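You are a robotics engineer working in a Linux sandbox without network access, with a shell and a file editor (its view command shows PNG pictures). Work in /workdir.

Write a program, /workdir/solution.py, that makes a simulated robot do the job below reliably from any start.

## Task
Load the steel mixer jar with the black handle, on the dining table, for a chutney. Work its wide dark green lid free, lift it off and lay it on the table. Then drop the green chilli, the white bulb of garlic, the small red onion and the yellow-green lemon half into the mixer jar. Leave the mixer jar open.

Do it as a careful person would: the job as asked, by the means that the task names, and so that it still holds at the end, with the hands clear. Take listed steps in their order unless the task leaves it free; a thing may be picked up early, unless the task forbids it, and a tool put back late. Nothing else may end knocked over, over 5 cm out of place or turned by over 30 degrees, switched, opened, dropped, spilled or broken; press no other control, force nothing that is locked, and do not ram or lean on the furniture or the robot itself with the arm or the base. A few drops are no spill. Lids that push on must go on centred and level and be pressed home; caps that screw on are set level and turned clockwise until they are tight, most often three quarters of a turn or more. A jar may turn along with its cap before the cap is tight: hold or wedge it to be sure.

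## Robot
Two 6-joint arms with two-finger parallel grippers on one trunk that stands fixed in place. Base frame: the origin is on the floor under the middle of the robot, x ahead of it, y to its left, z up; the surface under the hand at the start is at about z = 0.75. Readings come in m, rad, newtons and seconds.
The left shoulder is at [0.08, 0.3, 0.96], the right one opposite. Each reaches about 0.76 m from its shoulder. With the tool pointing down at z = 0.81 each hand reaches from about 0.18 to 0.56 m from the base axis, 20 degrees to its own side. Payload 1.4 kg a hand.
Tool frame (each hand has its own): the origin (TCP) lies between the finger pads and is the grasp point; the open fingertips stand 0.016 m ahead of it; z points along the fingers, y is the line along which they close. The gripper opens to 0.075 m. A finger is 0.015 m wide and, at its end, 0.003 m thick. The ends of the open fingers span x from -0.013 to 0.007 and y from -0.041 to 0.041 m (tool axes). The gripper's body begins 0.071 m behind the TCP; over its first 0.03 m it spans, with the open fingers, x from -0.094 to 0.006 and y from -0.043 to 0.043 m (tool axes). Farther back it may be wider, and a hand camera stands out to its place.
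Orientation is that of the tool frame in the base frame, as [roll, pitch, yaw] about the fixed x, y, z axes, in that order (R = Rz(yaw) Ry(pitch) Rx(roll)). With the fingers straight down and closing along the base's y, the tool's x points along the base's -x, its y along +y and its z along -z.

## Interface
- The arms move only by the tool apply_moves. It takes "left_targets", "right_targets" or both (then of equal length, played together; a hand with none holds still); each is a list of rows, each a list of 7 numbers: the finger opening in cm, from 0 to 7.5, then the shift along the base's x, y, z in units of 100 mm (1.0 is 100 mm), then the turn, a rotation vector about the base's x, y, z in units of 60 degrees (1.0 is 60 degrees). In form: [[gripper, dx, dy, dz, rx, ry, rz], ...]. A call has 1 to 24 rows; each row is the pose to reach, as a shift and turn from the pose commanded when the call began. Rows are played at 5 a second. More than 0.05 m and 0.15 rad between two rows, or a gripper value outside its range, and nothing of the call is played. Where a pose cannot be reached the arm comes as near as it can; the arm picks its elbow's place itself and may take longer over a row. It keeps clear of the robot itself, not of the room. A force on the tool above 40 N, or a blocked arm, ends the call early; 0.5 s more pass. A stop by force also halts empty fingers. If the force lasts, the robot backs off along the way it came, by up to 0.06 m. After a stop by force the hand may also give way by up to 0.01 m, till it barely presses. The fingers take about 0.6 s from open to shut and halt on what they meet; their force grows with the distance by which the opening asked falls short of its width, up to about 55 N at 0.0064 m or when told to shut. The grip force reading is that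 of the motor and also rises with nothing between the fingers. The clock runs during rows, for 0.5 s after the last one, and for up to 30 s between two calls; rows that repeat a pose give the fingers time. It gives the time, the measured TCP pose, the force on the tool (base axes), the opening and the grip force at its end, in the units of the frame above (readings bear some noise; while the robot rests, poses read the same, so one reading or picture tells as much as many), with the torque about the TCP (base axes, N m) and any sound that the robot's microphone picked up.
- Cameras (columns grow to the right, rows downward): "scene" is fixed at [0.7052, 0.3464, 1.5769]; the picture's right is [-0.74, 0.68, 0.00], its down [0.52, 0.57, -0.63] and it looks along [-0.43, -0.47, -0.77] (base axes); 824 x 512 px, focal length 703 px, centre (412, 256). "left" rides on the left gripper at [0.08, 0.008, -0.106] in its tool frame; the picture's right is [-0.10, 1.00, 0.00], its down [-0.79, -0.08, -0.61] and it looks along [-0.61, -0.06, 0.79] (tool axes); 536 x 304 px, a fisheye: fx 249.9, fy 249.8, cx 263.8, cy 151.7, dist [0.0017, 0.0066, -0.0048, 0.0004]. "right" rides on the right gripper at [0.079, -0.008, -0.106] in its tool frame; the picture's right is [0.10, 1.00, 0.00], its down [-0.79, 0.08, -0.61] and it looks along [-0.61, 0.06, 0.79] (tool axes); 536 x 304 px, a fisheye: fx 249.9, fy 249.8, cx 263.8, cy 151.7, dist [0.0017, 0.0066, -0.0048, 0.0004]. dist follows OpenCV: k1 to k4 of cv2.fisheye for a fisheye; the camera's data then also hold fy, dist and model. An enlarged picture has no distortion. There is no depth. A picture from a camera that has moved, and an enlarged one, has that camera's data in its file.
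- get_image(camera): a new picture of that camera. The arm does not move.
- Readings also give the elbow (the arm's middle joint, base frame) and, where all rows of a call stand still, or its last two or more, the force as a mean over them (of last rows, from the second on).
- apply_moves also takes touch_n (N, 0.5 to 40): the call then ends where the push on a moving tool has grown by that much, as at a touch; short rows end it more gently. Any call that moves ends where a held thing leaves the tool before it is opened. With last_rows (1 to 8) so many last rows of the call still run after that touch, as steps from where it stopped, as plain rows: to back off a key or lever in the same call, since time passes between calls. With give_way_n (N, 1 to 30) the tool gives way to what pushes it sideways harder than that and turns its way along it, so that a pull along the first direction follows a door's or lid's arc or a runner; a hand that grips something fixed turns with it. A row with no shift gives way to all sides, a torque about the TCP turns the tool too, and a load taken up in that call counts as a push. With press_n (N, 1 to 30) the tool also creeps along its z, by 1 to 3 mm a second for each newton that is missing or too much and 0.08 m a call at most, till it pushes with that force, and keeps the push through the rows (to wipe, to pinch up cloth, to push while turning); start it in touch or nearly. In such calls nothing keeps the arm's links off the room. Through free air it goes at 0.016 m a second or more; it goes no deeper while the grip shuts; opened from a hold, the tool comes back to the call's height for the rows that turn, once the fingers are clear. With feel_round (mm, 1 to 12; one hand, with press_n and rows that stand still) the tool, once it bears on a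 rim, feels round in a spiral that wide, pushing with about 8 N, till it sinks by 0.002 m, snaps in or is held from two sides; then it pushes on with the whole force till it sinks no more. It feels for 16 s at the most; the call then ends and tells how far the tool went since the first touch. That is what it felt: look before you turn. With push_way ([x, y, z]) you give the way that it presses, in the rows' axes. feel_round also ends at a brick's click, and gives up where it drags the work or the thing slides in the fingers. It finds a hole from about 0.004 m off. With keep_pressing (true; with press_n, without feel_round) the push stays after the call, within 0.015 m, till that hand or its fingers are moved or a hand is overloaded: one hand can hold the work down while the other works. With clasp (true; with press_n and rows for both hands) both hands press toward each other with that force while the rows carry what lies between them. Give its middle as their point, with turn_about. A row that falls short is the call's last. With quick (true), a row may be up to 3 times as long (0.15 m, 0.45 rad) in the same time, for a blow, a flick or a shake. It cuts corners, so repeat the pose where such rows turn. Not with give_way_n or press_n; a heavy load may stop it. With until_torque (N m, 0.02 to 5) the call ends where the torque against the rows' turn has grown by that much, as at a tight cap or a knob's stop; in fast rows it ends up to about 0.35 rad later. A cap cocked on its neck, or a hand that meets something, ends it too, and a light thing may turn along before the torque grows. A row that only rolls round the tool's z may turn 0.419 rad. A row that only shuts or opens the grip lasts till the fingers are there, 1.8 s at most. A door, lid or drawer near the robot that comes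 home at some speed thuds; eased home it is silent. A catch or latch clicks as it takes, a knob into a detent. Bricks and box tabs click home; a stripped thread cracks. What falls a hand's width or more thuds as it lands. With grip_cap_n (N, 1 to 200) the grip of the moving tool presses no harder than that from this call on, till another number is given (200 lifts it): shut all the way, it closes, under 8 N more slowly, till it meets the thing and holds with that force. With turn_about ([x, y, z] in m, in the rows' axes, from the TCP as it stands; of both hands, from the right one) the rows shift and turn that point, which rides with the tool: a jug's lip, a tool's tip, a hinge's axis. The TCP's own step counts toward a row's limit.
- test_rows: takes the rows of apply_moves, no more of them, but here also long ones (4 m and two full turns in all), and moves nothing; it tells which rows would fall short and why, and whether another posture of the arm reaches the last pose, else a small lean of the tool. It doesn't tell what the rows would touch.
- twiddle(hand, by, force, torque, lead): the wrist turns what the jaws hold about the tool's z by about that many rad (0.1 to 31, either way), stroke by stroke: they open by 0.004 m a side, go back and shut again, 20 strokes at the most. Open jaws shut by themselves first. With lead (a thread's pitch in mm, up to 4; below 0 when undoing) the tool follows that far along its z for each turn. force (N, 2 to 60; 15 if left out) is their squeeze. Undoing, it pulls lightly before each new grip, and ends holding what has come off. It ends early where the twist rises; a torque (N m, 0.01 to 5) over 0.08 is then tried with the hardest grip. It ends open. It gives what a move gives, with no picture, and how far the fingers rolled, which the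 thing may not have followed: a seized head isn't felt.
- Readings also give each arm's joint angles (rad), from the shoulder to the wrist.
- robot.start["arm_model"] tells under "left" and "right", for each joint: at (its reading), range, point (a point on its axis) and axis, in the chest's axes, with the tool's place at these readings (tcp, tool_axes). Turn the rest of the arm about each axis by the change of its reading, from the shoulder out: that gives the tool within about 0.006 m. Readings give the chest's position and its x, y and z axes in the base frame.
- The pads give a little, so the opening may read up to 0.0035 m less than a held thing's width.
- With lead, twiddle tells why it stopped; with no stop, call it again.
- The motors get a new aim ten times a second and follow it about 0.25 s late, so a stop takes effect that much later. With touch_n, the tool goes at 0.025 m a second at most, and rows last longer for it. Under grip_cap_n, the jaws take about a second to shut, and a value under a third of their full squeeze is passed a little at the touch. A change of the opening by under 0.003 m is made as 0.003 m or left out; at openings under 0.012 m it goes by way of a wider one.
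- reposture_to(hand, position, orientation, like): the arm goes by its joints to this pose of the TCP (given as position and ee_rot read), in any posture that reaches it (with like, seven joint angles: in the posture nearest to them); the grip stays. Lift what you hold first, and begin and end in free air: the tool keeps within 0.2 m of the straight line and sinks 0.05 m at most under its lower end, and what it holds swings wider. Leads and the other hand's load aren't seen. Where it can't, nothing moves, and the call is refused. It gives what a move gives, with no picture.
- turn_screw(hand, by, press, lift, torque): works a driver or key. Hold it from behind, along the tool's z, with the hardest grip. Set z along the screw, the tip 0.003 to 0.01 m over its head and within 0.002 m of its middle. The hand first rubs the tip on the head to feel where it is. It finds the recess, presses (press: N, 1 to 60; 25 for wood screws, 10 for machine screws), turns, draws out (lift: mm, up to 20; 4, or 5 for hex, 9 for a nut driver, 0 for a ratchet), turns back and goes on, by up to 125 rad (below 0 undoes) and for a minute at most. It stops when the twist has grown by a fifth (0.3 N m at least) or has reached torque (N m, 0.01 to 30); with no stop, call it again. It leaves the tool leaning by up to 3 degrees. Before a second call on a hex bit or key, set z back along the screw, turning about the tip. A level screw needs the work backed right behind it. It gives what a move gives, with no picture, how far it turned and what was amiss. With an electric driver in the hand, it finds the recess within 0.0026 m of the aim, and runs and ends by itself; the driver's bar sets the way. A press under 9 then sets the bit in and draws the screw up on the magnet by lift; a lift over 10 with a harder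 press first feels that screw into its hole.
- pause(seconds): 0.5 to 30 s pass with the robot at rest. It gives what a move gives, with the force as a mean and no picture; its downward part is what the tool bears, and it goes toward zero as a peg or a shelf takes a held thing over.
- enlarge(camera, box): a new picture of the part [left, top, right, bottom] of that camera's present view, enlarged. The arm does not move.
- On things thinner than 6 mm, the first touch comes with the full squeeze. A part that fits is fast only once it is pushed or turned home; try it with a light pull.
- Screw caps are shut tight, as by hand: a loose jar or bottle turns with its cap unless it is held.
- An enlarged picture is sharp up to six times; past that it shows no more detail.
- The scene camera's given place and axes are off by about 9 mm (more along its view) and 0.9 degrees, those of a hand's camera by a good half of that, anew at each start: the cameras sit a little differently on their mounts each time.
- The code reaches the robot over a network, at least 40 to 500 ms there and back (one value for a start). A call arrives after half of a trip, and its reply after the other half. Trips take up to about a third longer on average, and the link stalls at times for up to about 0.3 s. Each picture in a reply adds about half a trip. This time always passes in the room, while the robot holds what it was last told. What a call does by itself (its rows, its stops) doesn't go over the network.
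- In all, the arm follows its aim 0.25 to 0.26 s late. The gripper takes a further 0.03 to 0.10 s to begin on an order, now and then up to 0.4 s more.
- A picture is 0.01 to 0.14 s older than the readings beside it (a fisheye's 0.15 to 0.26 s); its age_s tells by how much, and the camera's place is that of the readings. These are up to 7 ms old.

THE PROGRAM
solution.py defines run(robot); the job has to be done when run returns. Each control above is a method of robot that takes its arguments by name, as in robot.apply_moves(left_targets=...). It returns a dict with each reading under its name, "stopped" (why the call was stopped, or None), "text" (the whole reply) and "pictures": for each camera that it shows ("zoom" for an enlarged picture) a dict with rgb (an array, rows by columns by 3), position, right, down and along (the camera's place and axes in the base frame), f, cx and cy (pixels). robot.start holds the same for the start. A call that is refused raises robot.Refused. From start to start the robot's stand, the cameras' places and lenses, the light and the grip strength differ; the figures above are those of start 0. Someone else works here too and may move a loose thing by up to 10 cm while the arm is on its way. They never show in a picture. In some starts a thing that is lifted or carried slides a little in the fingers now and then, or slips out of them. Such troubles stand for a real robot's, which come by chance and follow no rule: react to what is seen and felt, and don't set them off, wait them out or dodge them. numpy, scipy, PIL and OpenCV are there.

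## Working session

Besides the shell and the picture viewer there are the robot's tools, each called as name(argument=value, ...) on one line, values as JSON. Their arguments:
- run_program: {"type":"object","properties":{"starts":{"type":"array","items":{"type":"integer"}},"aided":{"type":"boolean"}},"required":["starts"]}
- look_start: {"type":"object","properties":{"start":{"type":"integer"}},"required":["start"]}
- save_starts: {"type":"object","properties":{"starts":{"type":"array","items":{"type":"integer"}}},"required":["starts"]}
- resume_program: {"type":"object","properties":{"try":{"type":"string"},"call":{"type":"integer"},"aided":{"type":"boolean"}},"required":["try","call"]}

Start 0 reads:
clock: 0.0
left_position: [0.3981, 0.3008, 0.8847]
left_ee_rot: [3.136, 0.007, 3.135]
left_ft_force: [-0.4, -0.5, 0.5]
left_moment: [-0.01, -0.01, 0.03]
left_gripper_width: 0.0749
left_grip_force: 0.0
left_joint angles: [0.002, 0.464, 0.0, 1.63, 1.038, 1.576, -0.005]
left_elbow: [0.198, 0.2999, 1.1959]
right_position: [0.3963, -0.3005, 0.8841]
right_ee_rot: [3.135, -0.003, -3.141]
right_ft_force: [0.5, -0.2, 0.2]
right_moment: [-0.01, -0.01, -0.02]
right_gripper_width: 0.0749
right_grip_force: 0.1
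right_joint angles: [-0.003, 0.469, 0.0, 1.628, 1.049, 1.564, -0.005]
right_elbow: [0.1991, -0.3009, 1.1961]
chest position: [0.0001, 0.0001, 0.9602]
chest axes: [[1.0, 0.0, 0.0], [0.0, 1.0, 0.0], [0.0, 0.0, 1.0]]
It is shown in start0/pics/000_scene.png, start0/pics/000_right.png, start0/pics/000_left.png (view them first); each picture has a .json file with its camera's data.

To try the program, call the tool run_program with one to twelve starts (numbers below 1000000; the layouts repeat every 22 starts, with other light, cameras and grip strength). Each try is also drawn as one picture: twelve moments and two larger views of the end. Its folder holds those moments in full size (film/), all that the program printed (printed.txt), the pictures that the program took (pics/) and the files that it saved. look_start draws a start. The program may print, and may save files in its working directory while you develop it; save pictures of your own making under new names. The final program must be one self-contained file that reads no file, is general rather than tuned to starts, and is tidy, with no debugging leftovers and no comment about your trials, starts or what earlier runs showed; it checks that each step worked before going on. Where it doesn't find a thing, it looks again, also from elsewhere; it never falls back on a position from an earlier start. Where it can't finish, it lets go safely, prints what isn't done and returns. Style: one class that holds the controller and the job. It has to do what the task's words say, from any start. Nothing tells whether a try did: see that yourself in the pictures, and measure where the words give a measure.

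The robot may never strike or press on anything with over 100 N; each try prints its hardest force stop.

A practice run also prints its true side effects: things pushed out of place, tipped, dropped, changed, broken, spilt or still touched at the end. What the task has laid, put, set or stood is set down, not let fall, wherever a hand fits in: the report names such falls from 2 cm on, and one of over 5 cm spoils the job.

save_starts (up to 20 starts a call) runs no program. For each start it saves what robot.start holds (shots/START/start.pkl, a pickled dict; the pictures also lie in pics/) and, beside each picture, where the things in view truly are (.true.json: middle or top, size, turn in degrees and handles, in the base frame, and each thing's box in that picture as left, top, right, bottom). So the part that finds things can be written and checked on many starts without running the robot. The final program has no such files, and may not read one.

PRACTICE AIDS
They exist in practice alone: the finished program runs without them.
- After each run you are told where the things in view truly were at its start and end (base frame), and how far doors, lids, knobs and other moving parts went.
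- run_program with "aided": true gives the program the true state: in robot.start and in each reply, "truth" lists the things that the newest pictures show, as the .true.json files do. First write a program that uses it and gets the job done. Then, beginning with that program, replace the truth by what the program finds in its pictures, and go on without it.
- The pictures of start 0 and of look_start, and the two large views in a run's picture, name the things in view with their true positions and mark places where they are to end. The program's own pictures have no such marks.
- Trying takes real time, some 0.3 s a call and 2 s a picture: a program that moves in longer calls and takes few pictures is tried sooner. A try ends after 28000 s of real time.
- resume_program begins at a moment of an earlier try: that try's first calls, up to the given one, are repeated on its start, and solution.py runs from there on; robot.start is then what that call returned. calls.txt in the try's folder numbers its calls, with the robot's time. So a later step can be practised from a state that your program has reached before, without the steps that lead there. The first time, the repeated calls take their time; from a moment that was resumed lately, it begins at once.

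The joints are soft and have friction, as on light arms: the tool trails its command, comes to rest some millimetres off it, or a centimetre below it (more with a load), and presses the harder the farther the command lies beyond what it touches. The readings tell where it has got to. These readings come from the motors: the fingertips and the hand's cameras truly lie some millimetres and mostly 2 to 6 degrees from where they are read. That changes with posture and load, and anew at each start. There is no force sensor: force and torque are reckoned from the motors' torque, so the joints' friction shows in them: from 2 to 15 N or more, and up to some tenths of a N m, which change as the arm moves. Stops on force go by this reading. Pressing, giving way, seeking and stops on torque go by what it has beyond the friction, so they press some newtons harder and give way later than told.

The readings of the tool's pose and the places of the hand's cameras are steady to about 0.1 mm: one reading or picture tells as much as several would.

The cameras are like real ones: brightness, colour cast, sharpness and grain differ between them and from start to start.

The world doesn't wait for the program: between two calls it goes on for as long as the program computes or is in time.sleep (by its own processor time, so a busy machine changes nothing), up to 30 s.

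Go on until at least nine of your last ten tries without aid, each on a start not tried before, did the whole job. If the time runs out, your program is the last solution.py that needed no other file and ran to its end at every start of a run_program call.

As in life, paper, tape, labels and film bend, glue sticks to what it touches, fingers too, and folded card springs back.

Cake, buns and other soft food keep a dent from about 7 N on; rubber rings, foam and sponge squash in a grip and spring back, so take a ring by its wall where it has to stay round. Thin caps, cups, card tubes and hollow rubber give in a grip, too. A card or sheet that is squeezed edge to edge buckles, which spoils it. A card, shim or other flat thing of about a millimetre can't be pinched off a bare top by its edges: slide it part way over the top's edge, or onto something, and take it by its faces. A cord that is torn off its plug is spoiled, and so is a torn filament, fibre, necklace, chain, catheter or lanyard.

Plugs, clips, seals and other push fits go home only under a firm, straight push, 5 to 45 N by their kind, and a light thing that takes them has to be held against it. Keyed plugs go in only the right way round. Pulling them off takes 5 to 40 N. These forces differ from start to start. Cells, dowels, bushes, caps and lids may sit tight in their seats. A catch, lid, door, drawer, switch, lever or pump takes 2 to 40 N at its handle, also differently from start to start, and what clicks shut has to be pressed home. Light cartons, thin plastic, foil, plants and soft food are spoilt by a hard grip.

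```bash
cd /workdir; ls -laR . | head -50; cat start0/pics/*.json; nproc; free -g; python3 -c "import cv2, scipy, numpy, sys; print(cv2.__version__, scipy.__version__, numpy.__version__, sys.version)"; pip list 2>/dev/null
```

```text
.:
total 16
drwxr-xr-x  4 agent agent 4096 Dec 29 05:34 .
drwxr-xr-x 22 root  root  4096 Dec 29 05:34 ..
drwxr-xr-x  2 agent agent 4096 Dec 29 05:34 pics
drwxr-xr-x  3 agent agent 4096 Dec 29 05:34 start0

./pics:
total 8
drwxr-xr-x 2 agent agent 4096 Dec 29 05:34 .
drwxr-xr-x 4 agent agent 4096 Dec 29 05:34 ..

./start0:
total 12
drwxr-xr-x 3 agent agent 4096 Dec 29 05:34 .
drwxr-xr-x 4 agent agent 4096 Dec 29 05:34 ..
drwxr-xr-x 2 agent agent 4096 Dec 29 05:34 pics

./start0/pics:
total 1072
drwxr-xr-x 2 agent agent   4096 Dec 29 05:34 .
drwxr-xr-x 3 agent agent   4096 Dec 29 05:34 ..
-rw-r--r-- 1 agent agent    273 Jan  1  1970 000_left.json
-rw-r--r-- 1 agent agent 241377 Jan  1  1970 000_left.png
-rw-r--r-- 1 agent agent    270 Jan  1  1970 000_right.json
-rw-r--r-- 1 agent agent 257072 Jan  1  1970 000_right.png
-rw-r--r-- 1 agent agent    197 Jan  1  1970 000_scene.json
-rw-r--r-- 1 agent agent 573832 Jan  1  1970 000_scene.png
{"position": [0.3177, 0.3086, 0.9905], "right": [0.105, 0.9944, 0.0064], "down": [0.7814, -0.0865, 0.618], "along": [0.6152, -0.0598, -0.7862], "f": 249.9, "cx": 263.8, "cy": 151.7, "fy": 249.8, "dist": [0.0017, 0.0066, -0.0048, 0.0004], "model": "fisheye", "age_s": 0.197}{"position": [0.3173, -0.309, 0.99], "right": [-0.0976, 0.9952, 0.0082], "down": [0.789, 0.0723, 0.6101], "along": [0.6066, 0.066, -0.7923], "f": 249.9, "cx": 263.8, "cy": 151.7, "fy": 249.8, "dist": [0.0017, 0.0066, -0.0048, 0.0004], "model": "fisheye", "age_s": 0.242}{"position": [0.7052, 0.3464, 1.5769], "right": [-0.7366, 0.6764, 0.0], "down":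 [0.5228, 0.5694, -0.6344], "along": [-0.4291, -0.4673, -0.773], "f": 703.4, "cx": 412.0, "cy": 256.0, "age_s": 0.107}2
               total        used        free      shared  buff/cache   available
Mem:               3           0           3           0           0           3
Swap:              0           0           0
4.12.0 1.16.1 2.3.5 3.13.15 (main, Aug  5 2026, 12:25:43) [GCC 15.3.0]
```

View /workdir/start0/pics/000_scene.png

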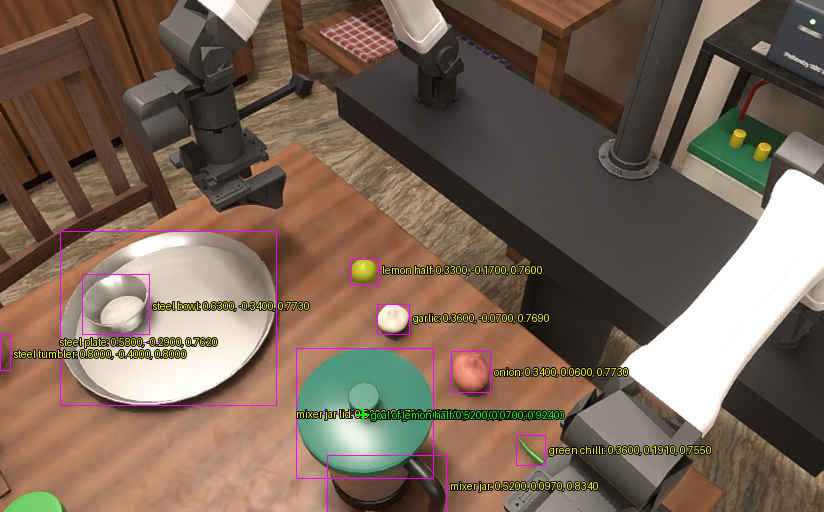

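View /workdir/start0/pics/000_right.png

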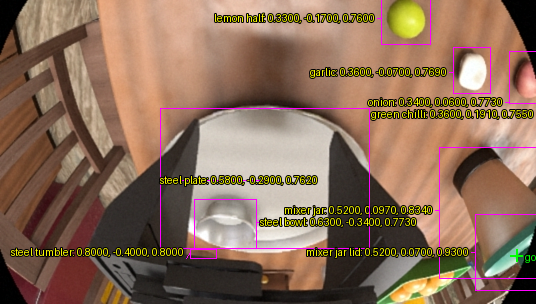

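View /workdir/start0/pics/000_left.png

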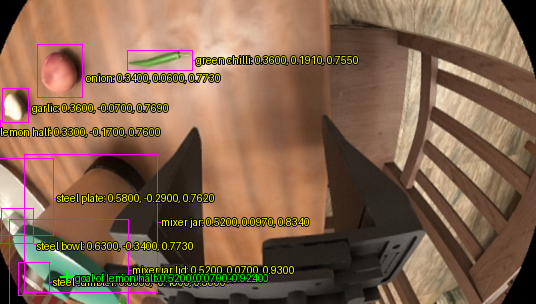

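save_starts(starts=[0,1,2,3,4,5,6,7,8,9,10,11,12,13,14,15,16,17,18,19])

```text
shots/0: start.pkl, pics/000_scene.true.json, pics/000_right.true.json, pics/000_left.true.json
shots/1: start.pkl, pics/000_scene.true.json, pics/000_right.true.json, pics/000_left.true.json
shots/2: start.pkl, pics/000_scene.true.json, pics/000_right.true.json, pics/000_left.true.json
shots/3: start.pkl, pics/000_scene.true.json, pics/000_right.true.json, pics/000_left.true.json
shots/4: start.pkl, pics/000_scene.true.json, pics/000_right.true.json, pics/000_left.true.json
shots/5: start.pkl, pics/000_scene.true.json, pics/000_right.true.json, pics/000_left.true.json
shots/6: start.pkl, pics/000_scene.true.json, pics/000_right.true.json, pics/000_left.true.json
shots/7: start.pkl, pics/000_scene.true.json, pics/000_right.true.json, pics/000_left.true.json
shots/8: start.pkl, pics/000_scene.true.json, pics/000_right.true.json, pics/000_left.true.json
shots/9: start.pkl, pics/000_scene.true.json, pics/000_right.true.json, pics/000_left.true.json
shots/10: start.pkl, pics/000_scene.true.json, pics/000_right.true.json, pics/000_left.true.json
shots/11: start.pkl, pics/000_scene.true.json, pics/000_right.true.json, pics/000_left.true.json
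shots/12: start.pkl, pics/000_scene.true.json, pics/000_right.true.json, pics/000_left.true.json
shots/13: start.pkl, pics/000_scene.true.json, pics/000_right.true.json, pics/000_left.true.json
shots/14: start.pkl, pics/000_scene.true.json, pics/000_right.true.json, pics/000_left.true.json
shots/15: start.pkl, pics/000_scene.true.json, pics/000_right.true.json, pics/000_left.true.json
shots/16: start.pkl, pics/000_scene.true.json, pics/000_right.true.json, pics/000_left.true.json
shots/17: start.pkl, pics/000_scene.true.json, pics/000_right.true.json, pics/000_left.true.json
shots/18: start.pkl, pics/000_scene.true.json, pics/000_right.true.json, pics/000_left.true.json
shots/19: start.pkl, pics/000_scene.true.json, pics/000_right.true.json, pics/000_left.true.json
```

```bash
cd /workdir; ls -R shots/0; cat shots/0/pics/000_scene.true.json; echo; python3 -c "
import pickle, numpy as np
s=pickle.load(open('shots/0/start.pkl','rb'))
for k,v in s.items():
    if k=='pictures':
        for c,p in v.items():
            print(c,{a:(b if a!='rgb' else b.shape) for a,b in p.items()})
    else: print(k,repr(v))
"
```

```text
shots/0:
pics
start.pkl

shots/0/pics:
000_left.json
000_left.png
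000_left.true.json
000_right.json
000_right.png
000_right.true.json
000_scene.json
000_scene.png
000_scene.true.json
{"time_s": 0.0, "things": [{"name": "mixer jar", "centre": [0.52, 0.097, 0.834], "size": [0.186, 0.126, 0.168], "yaw": 90.0, "tilt": 0, "foot_top_z": [0.75, 0.918], "box": [327, 455, 446, 512]}, {"name": "green chilli", "centre": [0.36, 0.191, 0.755], "size": [0.066, 0.01, 0.01], "yaw": -90.0, "tilt": 0, "foot_top_z": [0.75, 0.76], "box": [516, 435, 545, 465]}, {"name": "garlic", "centre": [0.36, -0.07, 0.769], "size": [0.044, 0.044, 0.039], "yaw": -90.0, "tilt": 0, "foot_top_z": [0.75, 0.789], "box": [377, 304, 409, 334]}, {"name": "onion", "centre": [0.34, 0.06, 0.773], "size": [0.055, 0.053, 0.047], "yaw": -90.0, "tilt": 0, "foot_top_z": [0.75, 0.797], "box": [451, 351, 490, 392]}, {"name": "lemon half", "centre": [0.33, -0.17, 0.76], "size": [0.04, 0.04, 0.021], "yaw": -90.0, "tilt": 0, "foot_top_z": [0.75, 0.771], "box": [351, 259, 378, 284]}, {"name": "steel plate", "centre": [0.58, -0.29, 0.762], "size": [0.29, 0.276, 0.023], "yaw": 102.0, "tilt": 0, "foot_top_z": [0.75, 0.773], "box": [60, 231, 276, 405]}, {"name": "mixer jar lid", "centre": [0.52, 0.07, 0.93], "size": [0.141, 0.137, 0.023], "yaw": 90.0, "tilt": 0, "foot_top_z": [0.918, 0.941], "box": [296, 348, 433, 478]}, {"name": "steel bowl", "centre": [0.63, -0.34, 0.773], "size": [0.086, 0.086, 0.039], "yaw": 157.0, "tilt": 0, "foot_top_z": [0.754, 0.793], "box": [82, 274, 149, 334]}, {"name": "steel tumbler", "centre": [0.8, -0.4, 0.8], "size": [0.072, 0.072, 0.1], "yaw": -90.0, "tilt": 0, "foot_top_z": [0.75, 0.85], "box": [0, 335, 10, 370]}]}
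stopped None
text 'clock: 0.0\nleft_position: [0.3981, 0.3008, 0.8847]\nleft_ee_rot: [3.136, 0.007, 3.135]\nleft_ft_force: [-0.4, -0.5, 0.5]\nleft_moment: [-0.01, -0.01, 0.03]\nleft_gripper_width: 0.0749\nleft_grip_force: 0.0\nleft_joint angles: [0.002, 0.464, 0.0, 1.63, 1.038, 1.576, -0.005]\nleft_elbow: [0.198, 0.2999, 1.1959]\nright_position: [0.3963, -0.3005, 0.8841]\nright_ee_rot: [3.135, -0.003, -3.141]\nright_ft_force: [0.5, -0.2, 0.2]\nright_moment: [-0.01, -0.01, -0.02]\nright_gripper_width: 0.0749\nright_grip_force: 0.1\nright_joint angles: [-0.003, 0.469, 0.0, 1.628, 1.049, 1.564, -0.005]\nright_elbow: [0.1991, -0.3009, 1.1961]\nchest position: [0.0001, 0.0001, 0.9602]\nchest axes: [[1.0, 0.0, 0.0], [0.0, 1.0, 0.0], [0.0, 0.0, 1.0]]'
clock 0.0
left_position [0.3981, 0.3008, 0.8847]
left_ee_rot [3.136, 0.007, 3.135]
left_ft_force [-0.4, -0.5, 0.5]
left_moment [-0.01, -0.01, 0.03]
left_gripper_width 0.0749
left_grip_force 0.0
left_joint angles [0.002, 0.464, 0.0, 1.63, 1.038, 1.576, -0.005]
left_elbow [0.198, 0.2999, 1.1959]
right_position [0.3963, -0.3005, 0.8841]
right_ee_rot [3.135, -0.003, -3.141]
right_ft_force [0.5, -0.2, 0.2]
right_moment [-0.01, -0.01, -0.02]
right_gripper_width 0.0749
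right_grip_force 0.1
right_joint angles [-0.003, 0.469, 0.0, 1.628, 1.049, 1.564, -0.005]
right_elbow [0.1991, -0.3009, 1.1961]
chest position [0.0001, 0.0001, 0.9602]
chest axes [[1.0, 0.0, 0.0], [0.0, 1.0, 0.0], [0.0, 0.0, 1.0]]
scene {'position': array([0.7052, 0.3464, 1.5769]), 'right': array([-0.7366,  0.6764,  0.    ]), 'down': array([ 0.5228,  0.5694, -0.6344]), 'along': array([-0.4291, -0.4673, -0.773 ]), 'f': 703.4, 'cx': 412.0, 'cy': 256.0, 'age_s': 0.107, 'rgb': (512, 824, 3)}
right {'position': array([ 0.3173, -0.309 ,  0.99  ]), 'right': array([-0.0976,  0.9952,  0.0082]), 'down': array([0.789 , 0.0723, 0.6101]), 'along': array([ 0.6066,  0.066 , -0.7923]), 'f': 249.9, 'cx': 263.8, 'cy': 151.7, 'fy': 249.8, 'dist': array([ 0.0017,  0.0066, -0.0048,  0.0004]), 'model': 'fisheye', 'age_s': 0.242, 'rgb': (304, 536, 3)}
left {'position': array([0.3177, 0.3086, 0.9905]), 'right': array([0.105 , 0.9944, 0.0064]), 'down': array([ 0.7814, -0.0865,  0.618 ]), 'along': array([ 0.6152, -0.0598, -0.7862]), 'f': 249.9, 'cx': 263.8, 'cy': 151.7, 'fy': 249.8, 'dist': array([ 0.0017,  0.0066, -0.0048,  0.0004]), 'model': 'fisheye', 'age_s': 0.197, 'rgb': (304, 536, 3)}
arm_model {'left': {'at': [0.00192, 0.46426, 0.0, 1.63049, 1.03917, 1.57638, -0.00506], 'range': [[-2.58309, 3.01942], [-1.53589, 2.05949], [0.0, 0.0], [0.03491, 3.05433], [-1.53589, 1.53589], [0.03491, 3.10669], [-2.05949, 2.05949]], 'point': [[0.06, 0.3, -0.0409], [0.08, 0.2999, 0.0], [0.08, 0.2999, 0.0], [0.1982, 0.2997, 0.2361], [0.4404, 0.2992, 0.1654], [0.4804, 0.2992, 0.0917], [0.4412, 0.2995, 0.0561]], 'axis': [[0.0, 0.0, -1.0], [0.0019, 1.0, 0.0], [0.0, 0.0, 0.0], [0.0019, 1.0, 0.0], [0.0019, 1.0, 0.0], [1.0, -0.0019, 0.0076], [-0.0076, -0.0056, 1.0]], 'slides': [False, False, False, False, False, False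, False], 'tcp': [0.3982, 0.3005, -0.0752], 'tool_axes': [[-0.9999, 0.0069, -0.0076], [0.0069, 1.0, 0.0057], [0.0076, 0.0056, -1.0]]}, 'right': {'at': [-0.00436, 0.4688, 0.0, 1.62874, 1.04824, 1.56329, -0.00489], 'range': [[-2.58309, 3.01942], [-1.53589, 2.05949], [0.0, 0.0], [0.03491, 3.05433], [-1.53589, 1.53589], [0.03491, 3.10669], [-2.05949, 2.05949]], 'point': [[0.06, -0.3, -0.0409], [0.08, -0.3001, 0.0], [0.08, -0.3001, 0.0], [0.1993, -0.3006, 0.2355], [0.4412, -0.3016, 0.1642], [0.4804, -0.3018, 0.0901], [0.4408, -0.3014, 0.0549]], 'axis': [[0.0, 0.0, 1.0], [0.0043, 1.0, 0.0], [0.0, 0.0, 0.0], [0.0043, 1.0, 0.0], [0.0043, 1.0, 0.0], [-1.0, 0.0043, 0.0041], [-0.004, 0.0076, -1.0]], 'slides': [False, False, False, False, False, False, False], 'tcp': [0.3963, -0.3004, -0.0759], 'tool_axes': [[-1.0, -0.0005, 0.004], [-0.0005, 1.0, 0.0076], [-0.004, 0.0076, -1.0]]}}
```

save_starts(starts=[20,21,22,23,24,25,26,27,28,29,30,31,32,33,34,35,36,37,38,39])

```text
shots/20: start.pkl, pics/000_scene.true.json, pics/000_right.true.json, pics/000_left.true.json
shots/21: start.pkl, pics/000_scene.true.json, pics/000_right.true.json, pics/000_left.true.json
shots/22: start.pkl, pics/000_scene.true.json, pics/000_right.true.json, pics/000_left.true.json
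shots/23: start.pkl, pics/000_scene.true.json, pics/000_right.true.json, pics/000_left.true.json
shots/24: start.pkl, pics/000_scene.true.json, pics/000_right.true.json, pics/000_left.true.json
shots/25: start.pkl, pics/000_scene.true.json, pics/000_right.true.json, pics/000_left.true.json
shots/26: start.pkl, pics/000_scene.true.json, pics/000_right.true.json, pics/000_left.true.json
shots/27: start.pkl, pics/000_scene.true.json, pics/000_right.true.json, pics/000_left.true.json
shots/28: start.pkl, pics/000_scene.true.json, pics/000_right.true.json, pics/000_left.true.json
shots/29: start.pkl, pics/000_scene.true.json, pics/000_right.true.json, pics/000_left.true.json
shots/30: start.pkl, pics/000_scene.true.json, pics/000_right.true.json, pics/000_left.true.json
shots/31: start.pkl, pics/000_scene.true.json, pics/000_right.true.json, pics/000_left.true.json
shots/32: start.pkl, pics/000_scene.true.json, pics/000_right.true.json, pics/000_left.true.json
shots/33: start.pkl, pics/000_scene.true.json, pics/000_right.true.json, pics/000_left.true.json
shots/34: start.pkl, pics/000_scene.true.json, pics/000_right.true.json, pics/000_left.true.json
shots/35: start.pkl, pics/000_scene.true.json, pics/000_right.true.json, pics/000_left.true.json
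shots/36: start.pkl, pics/000_scene.true.json, pics/000_right.true.json, pics/000_left.true.json
shots/37: start.pkl, pics/000_scene.true.json, pics/000_right.true.json, pics/000_left.true.json
shots/38: start.pkl, pics/000_scene.true.json, pics/000_right.true.json, pics/000_left.true.json
shots/39: start.pkl, pics/000_scene.true.json, pics/000_right.true.json, pics/000_left.true.json
```

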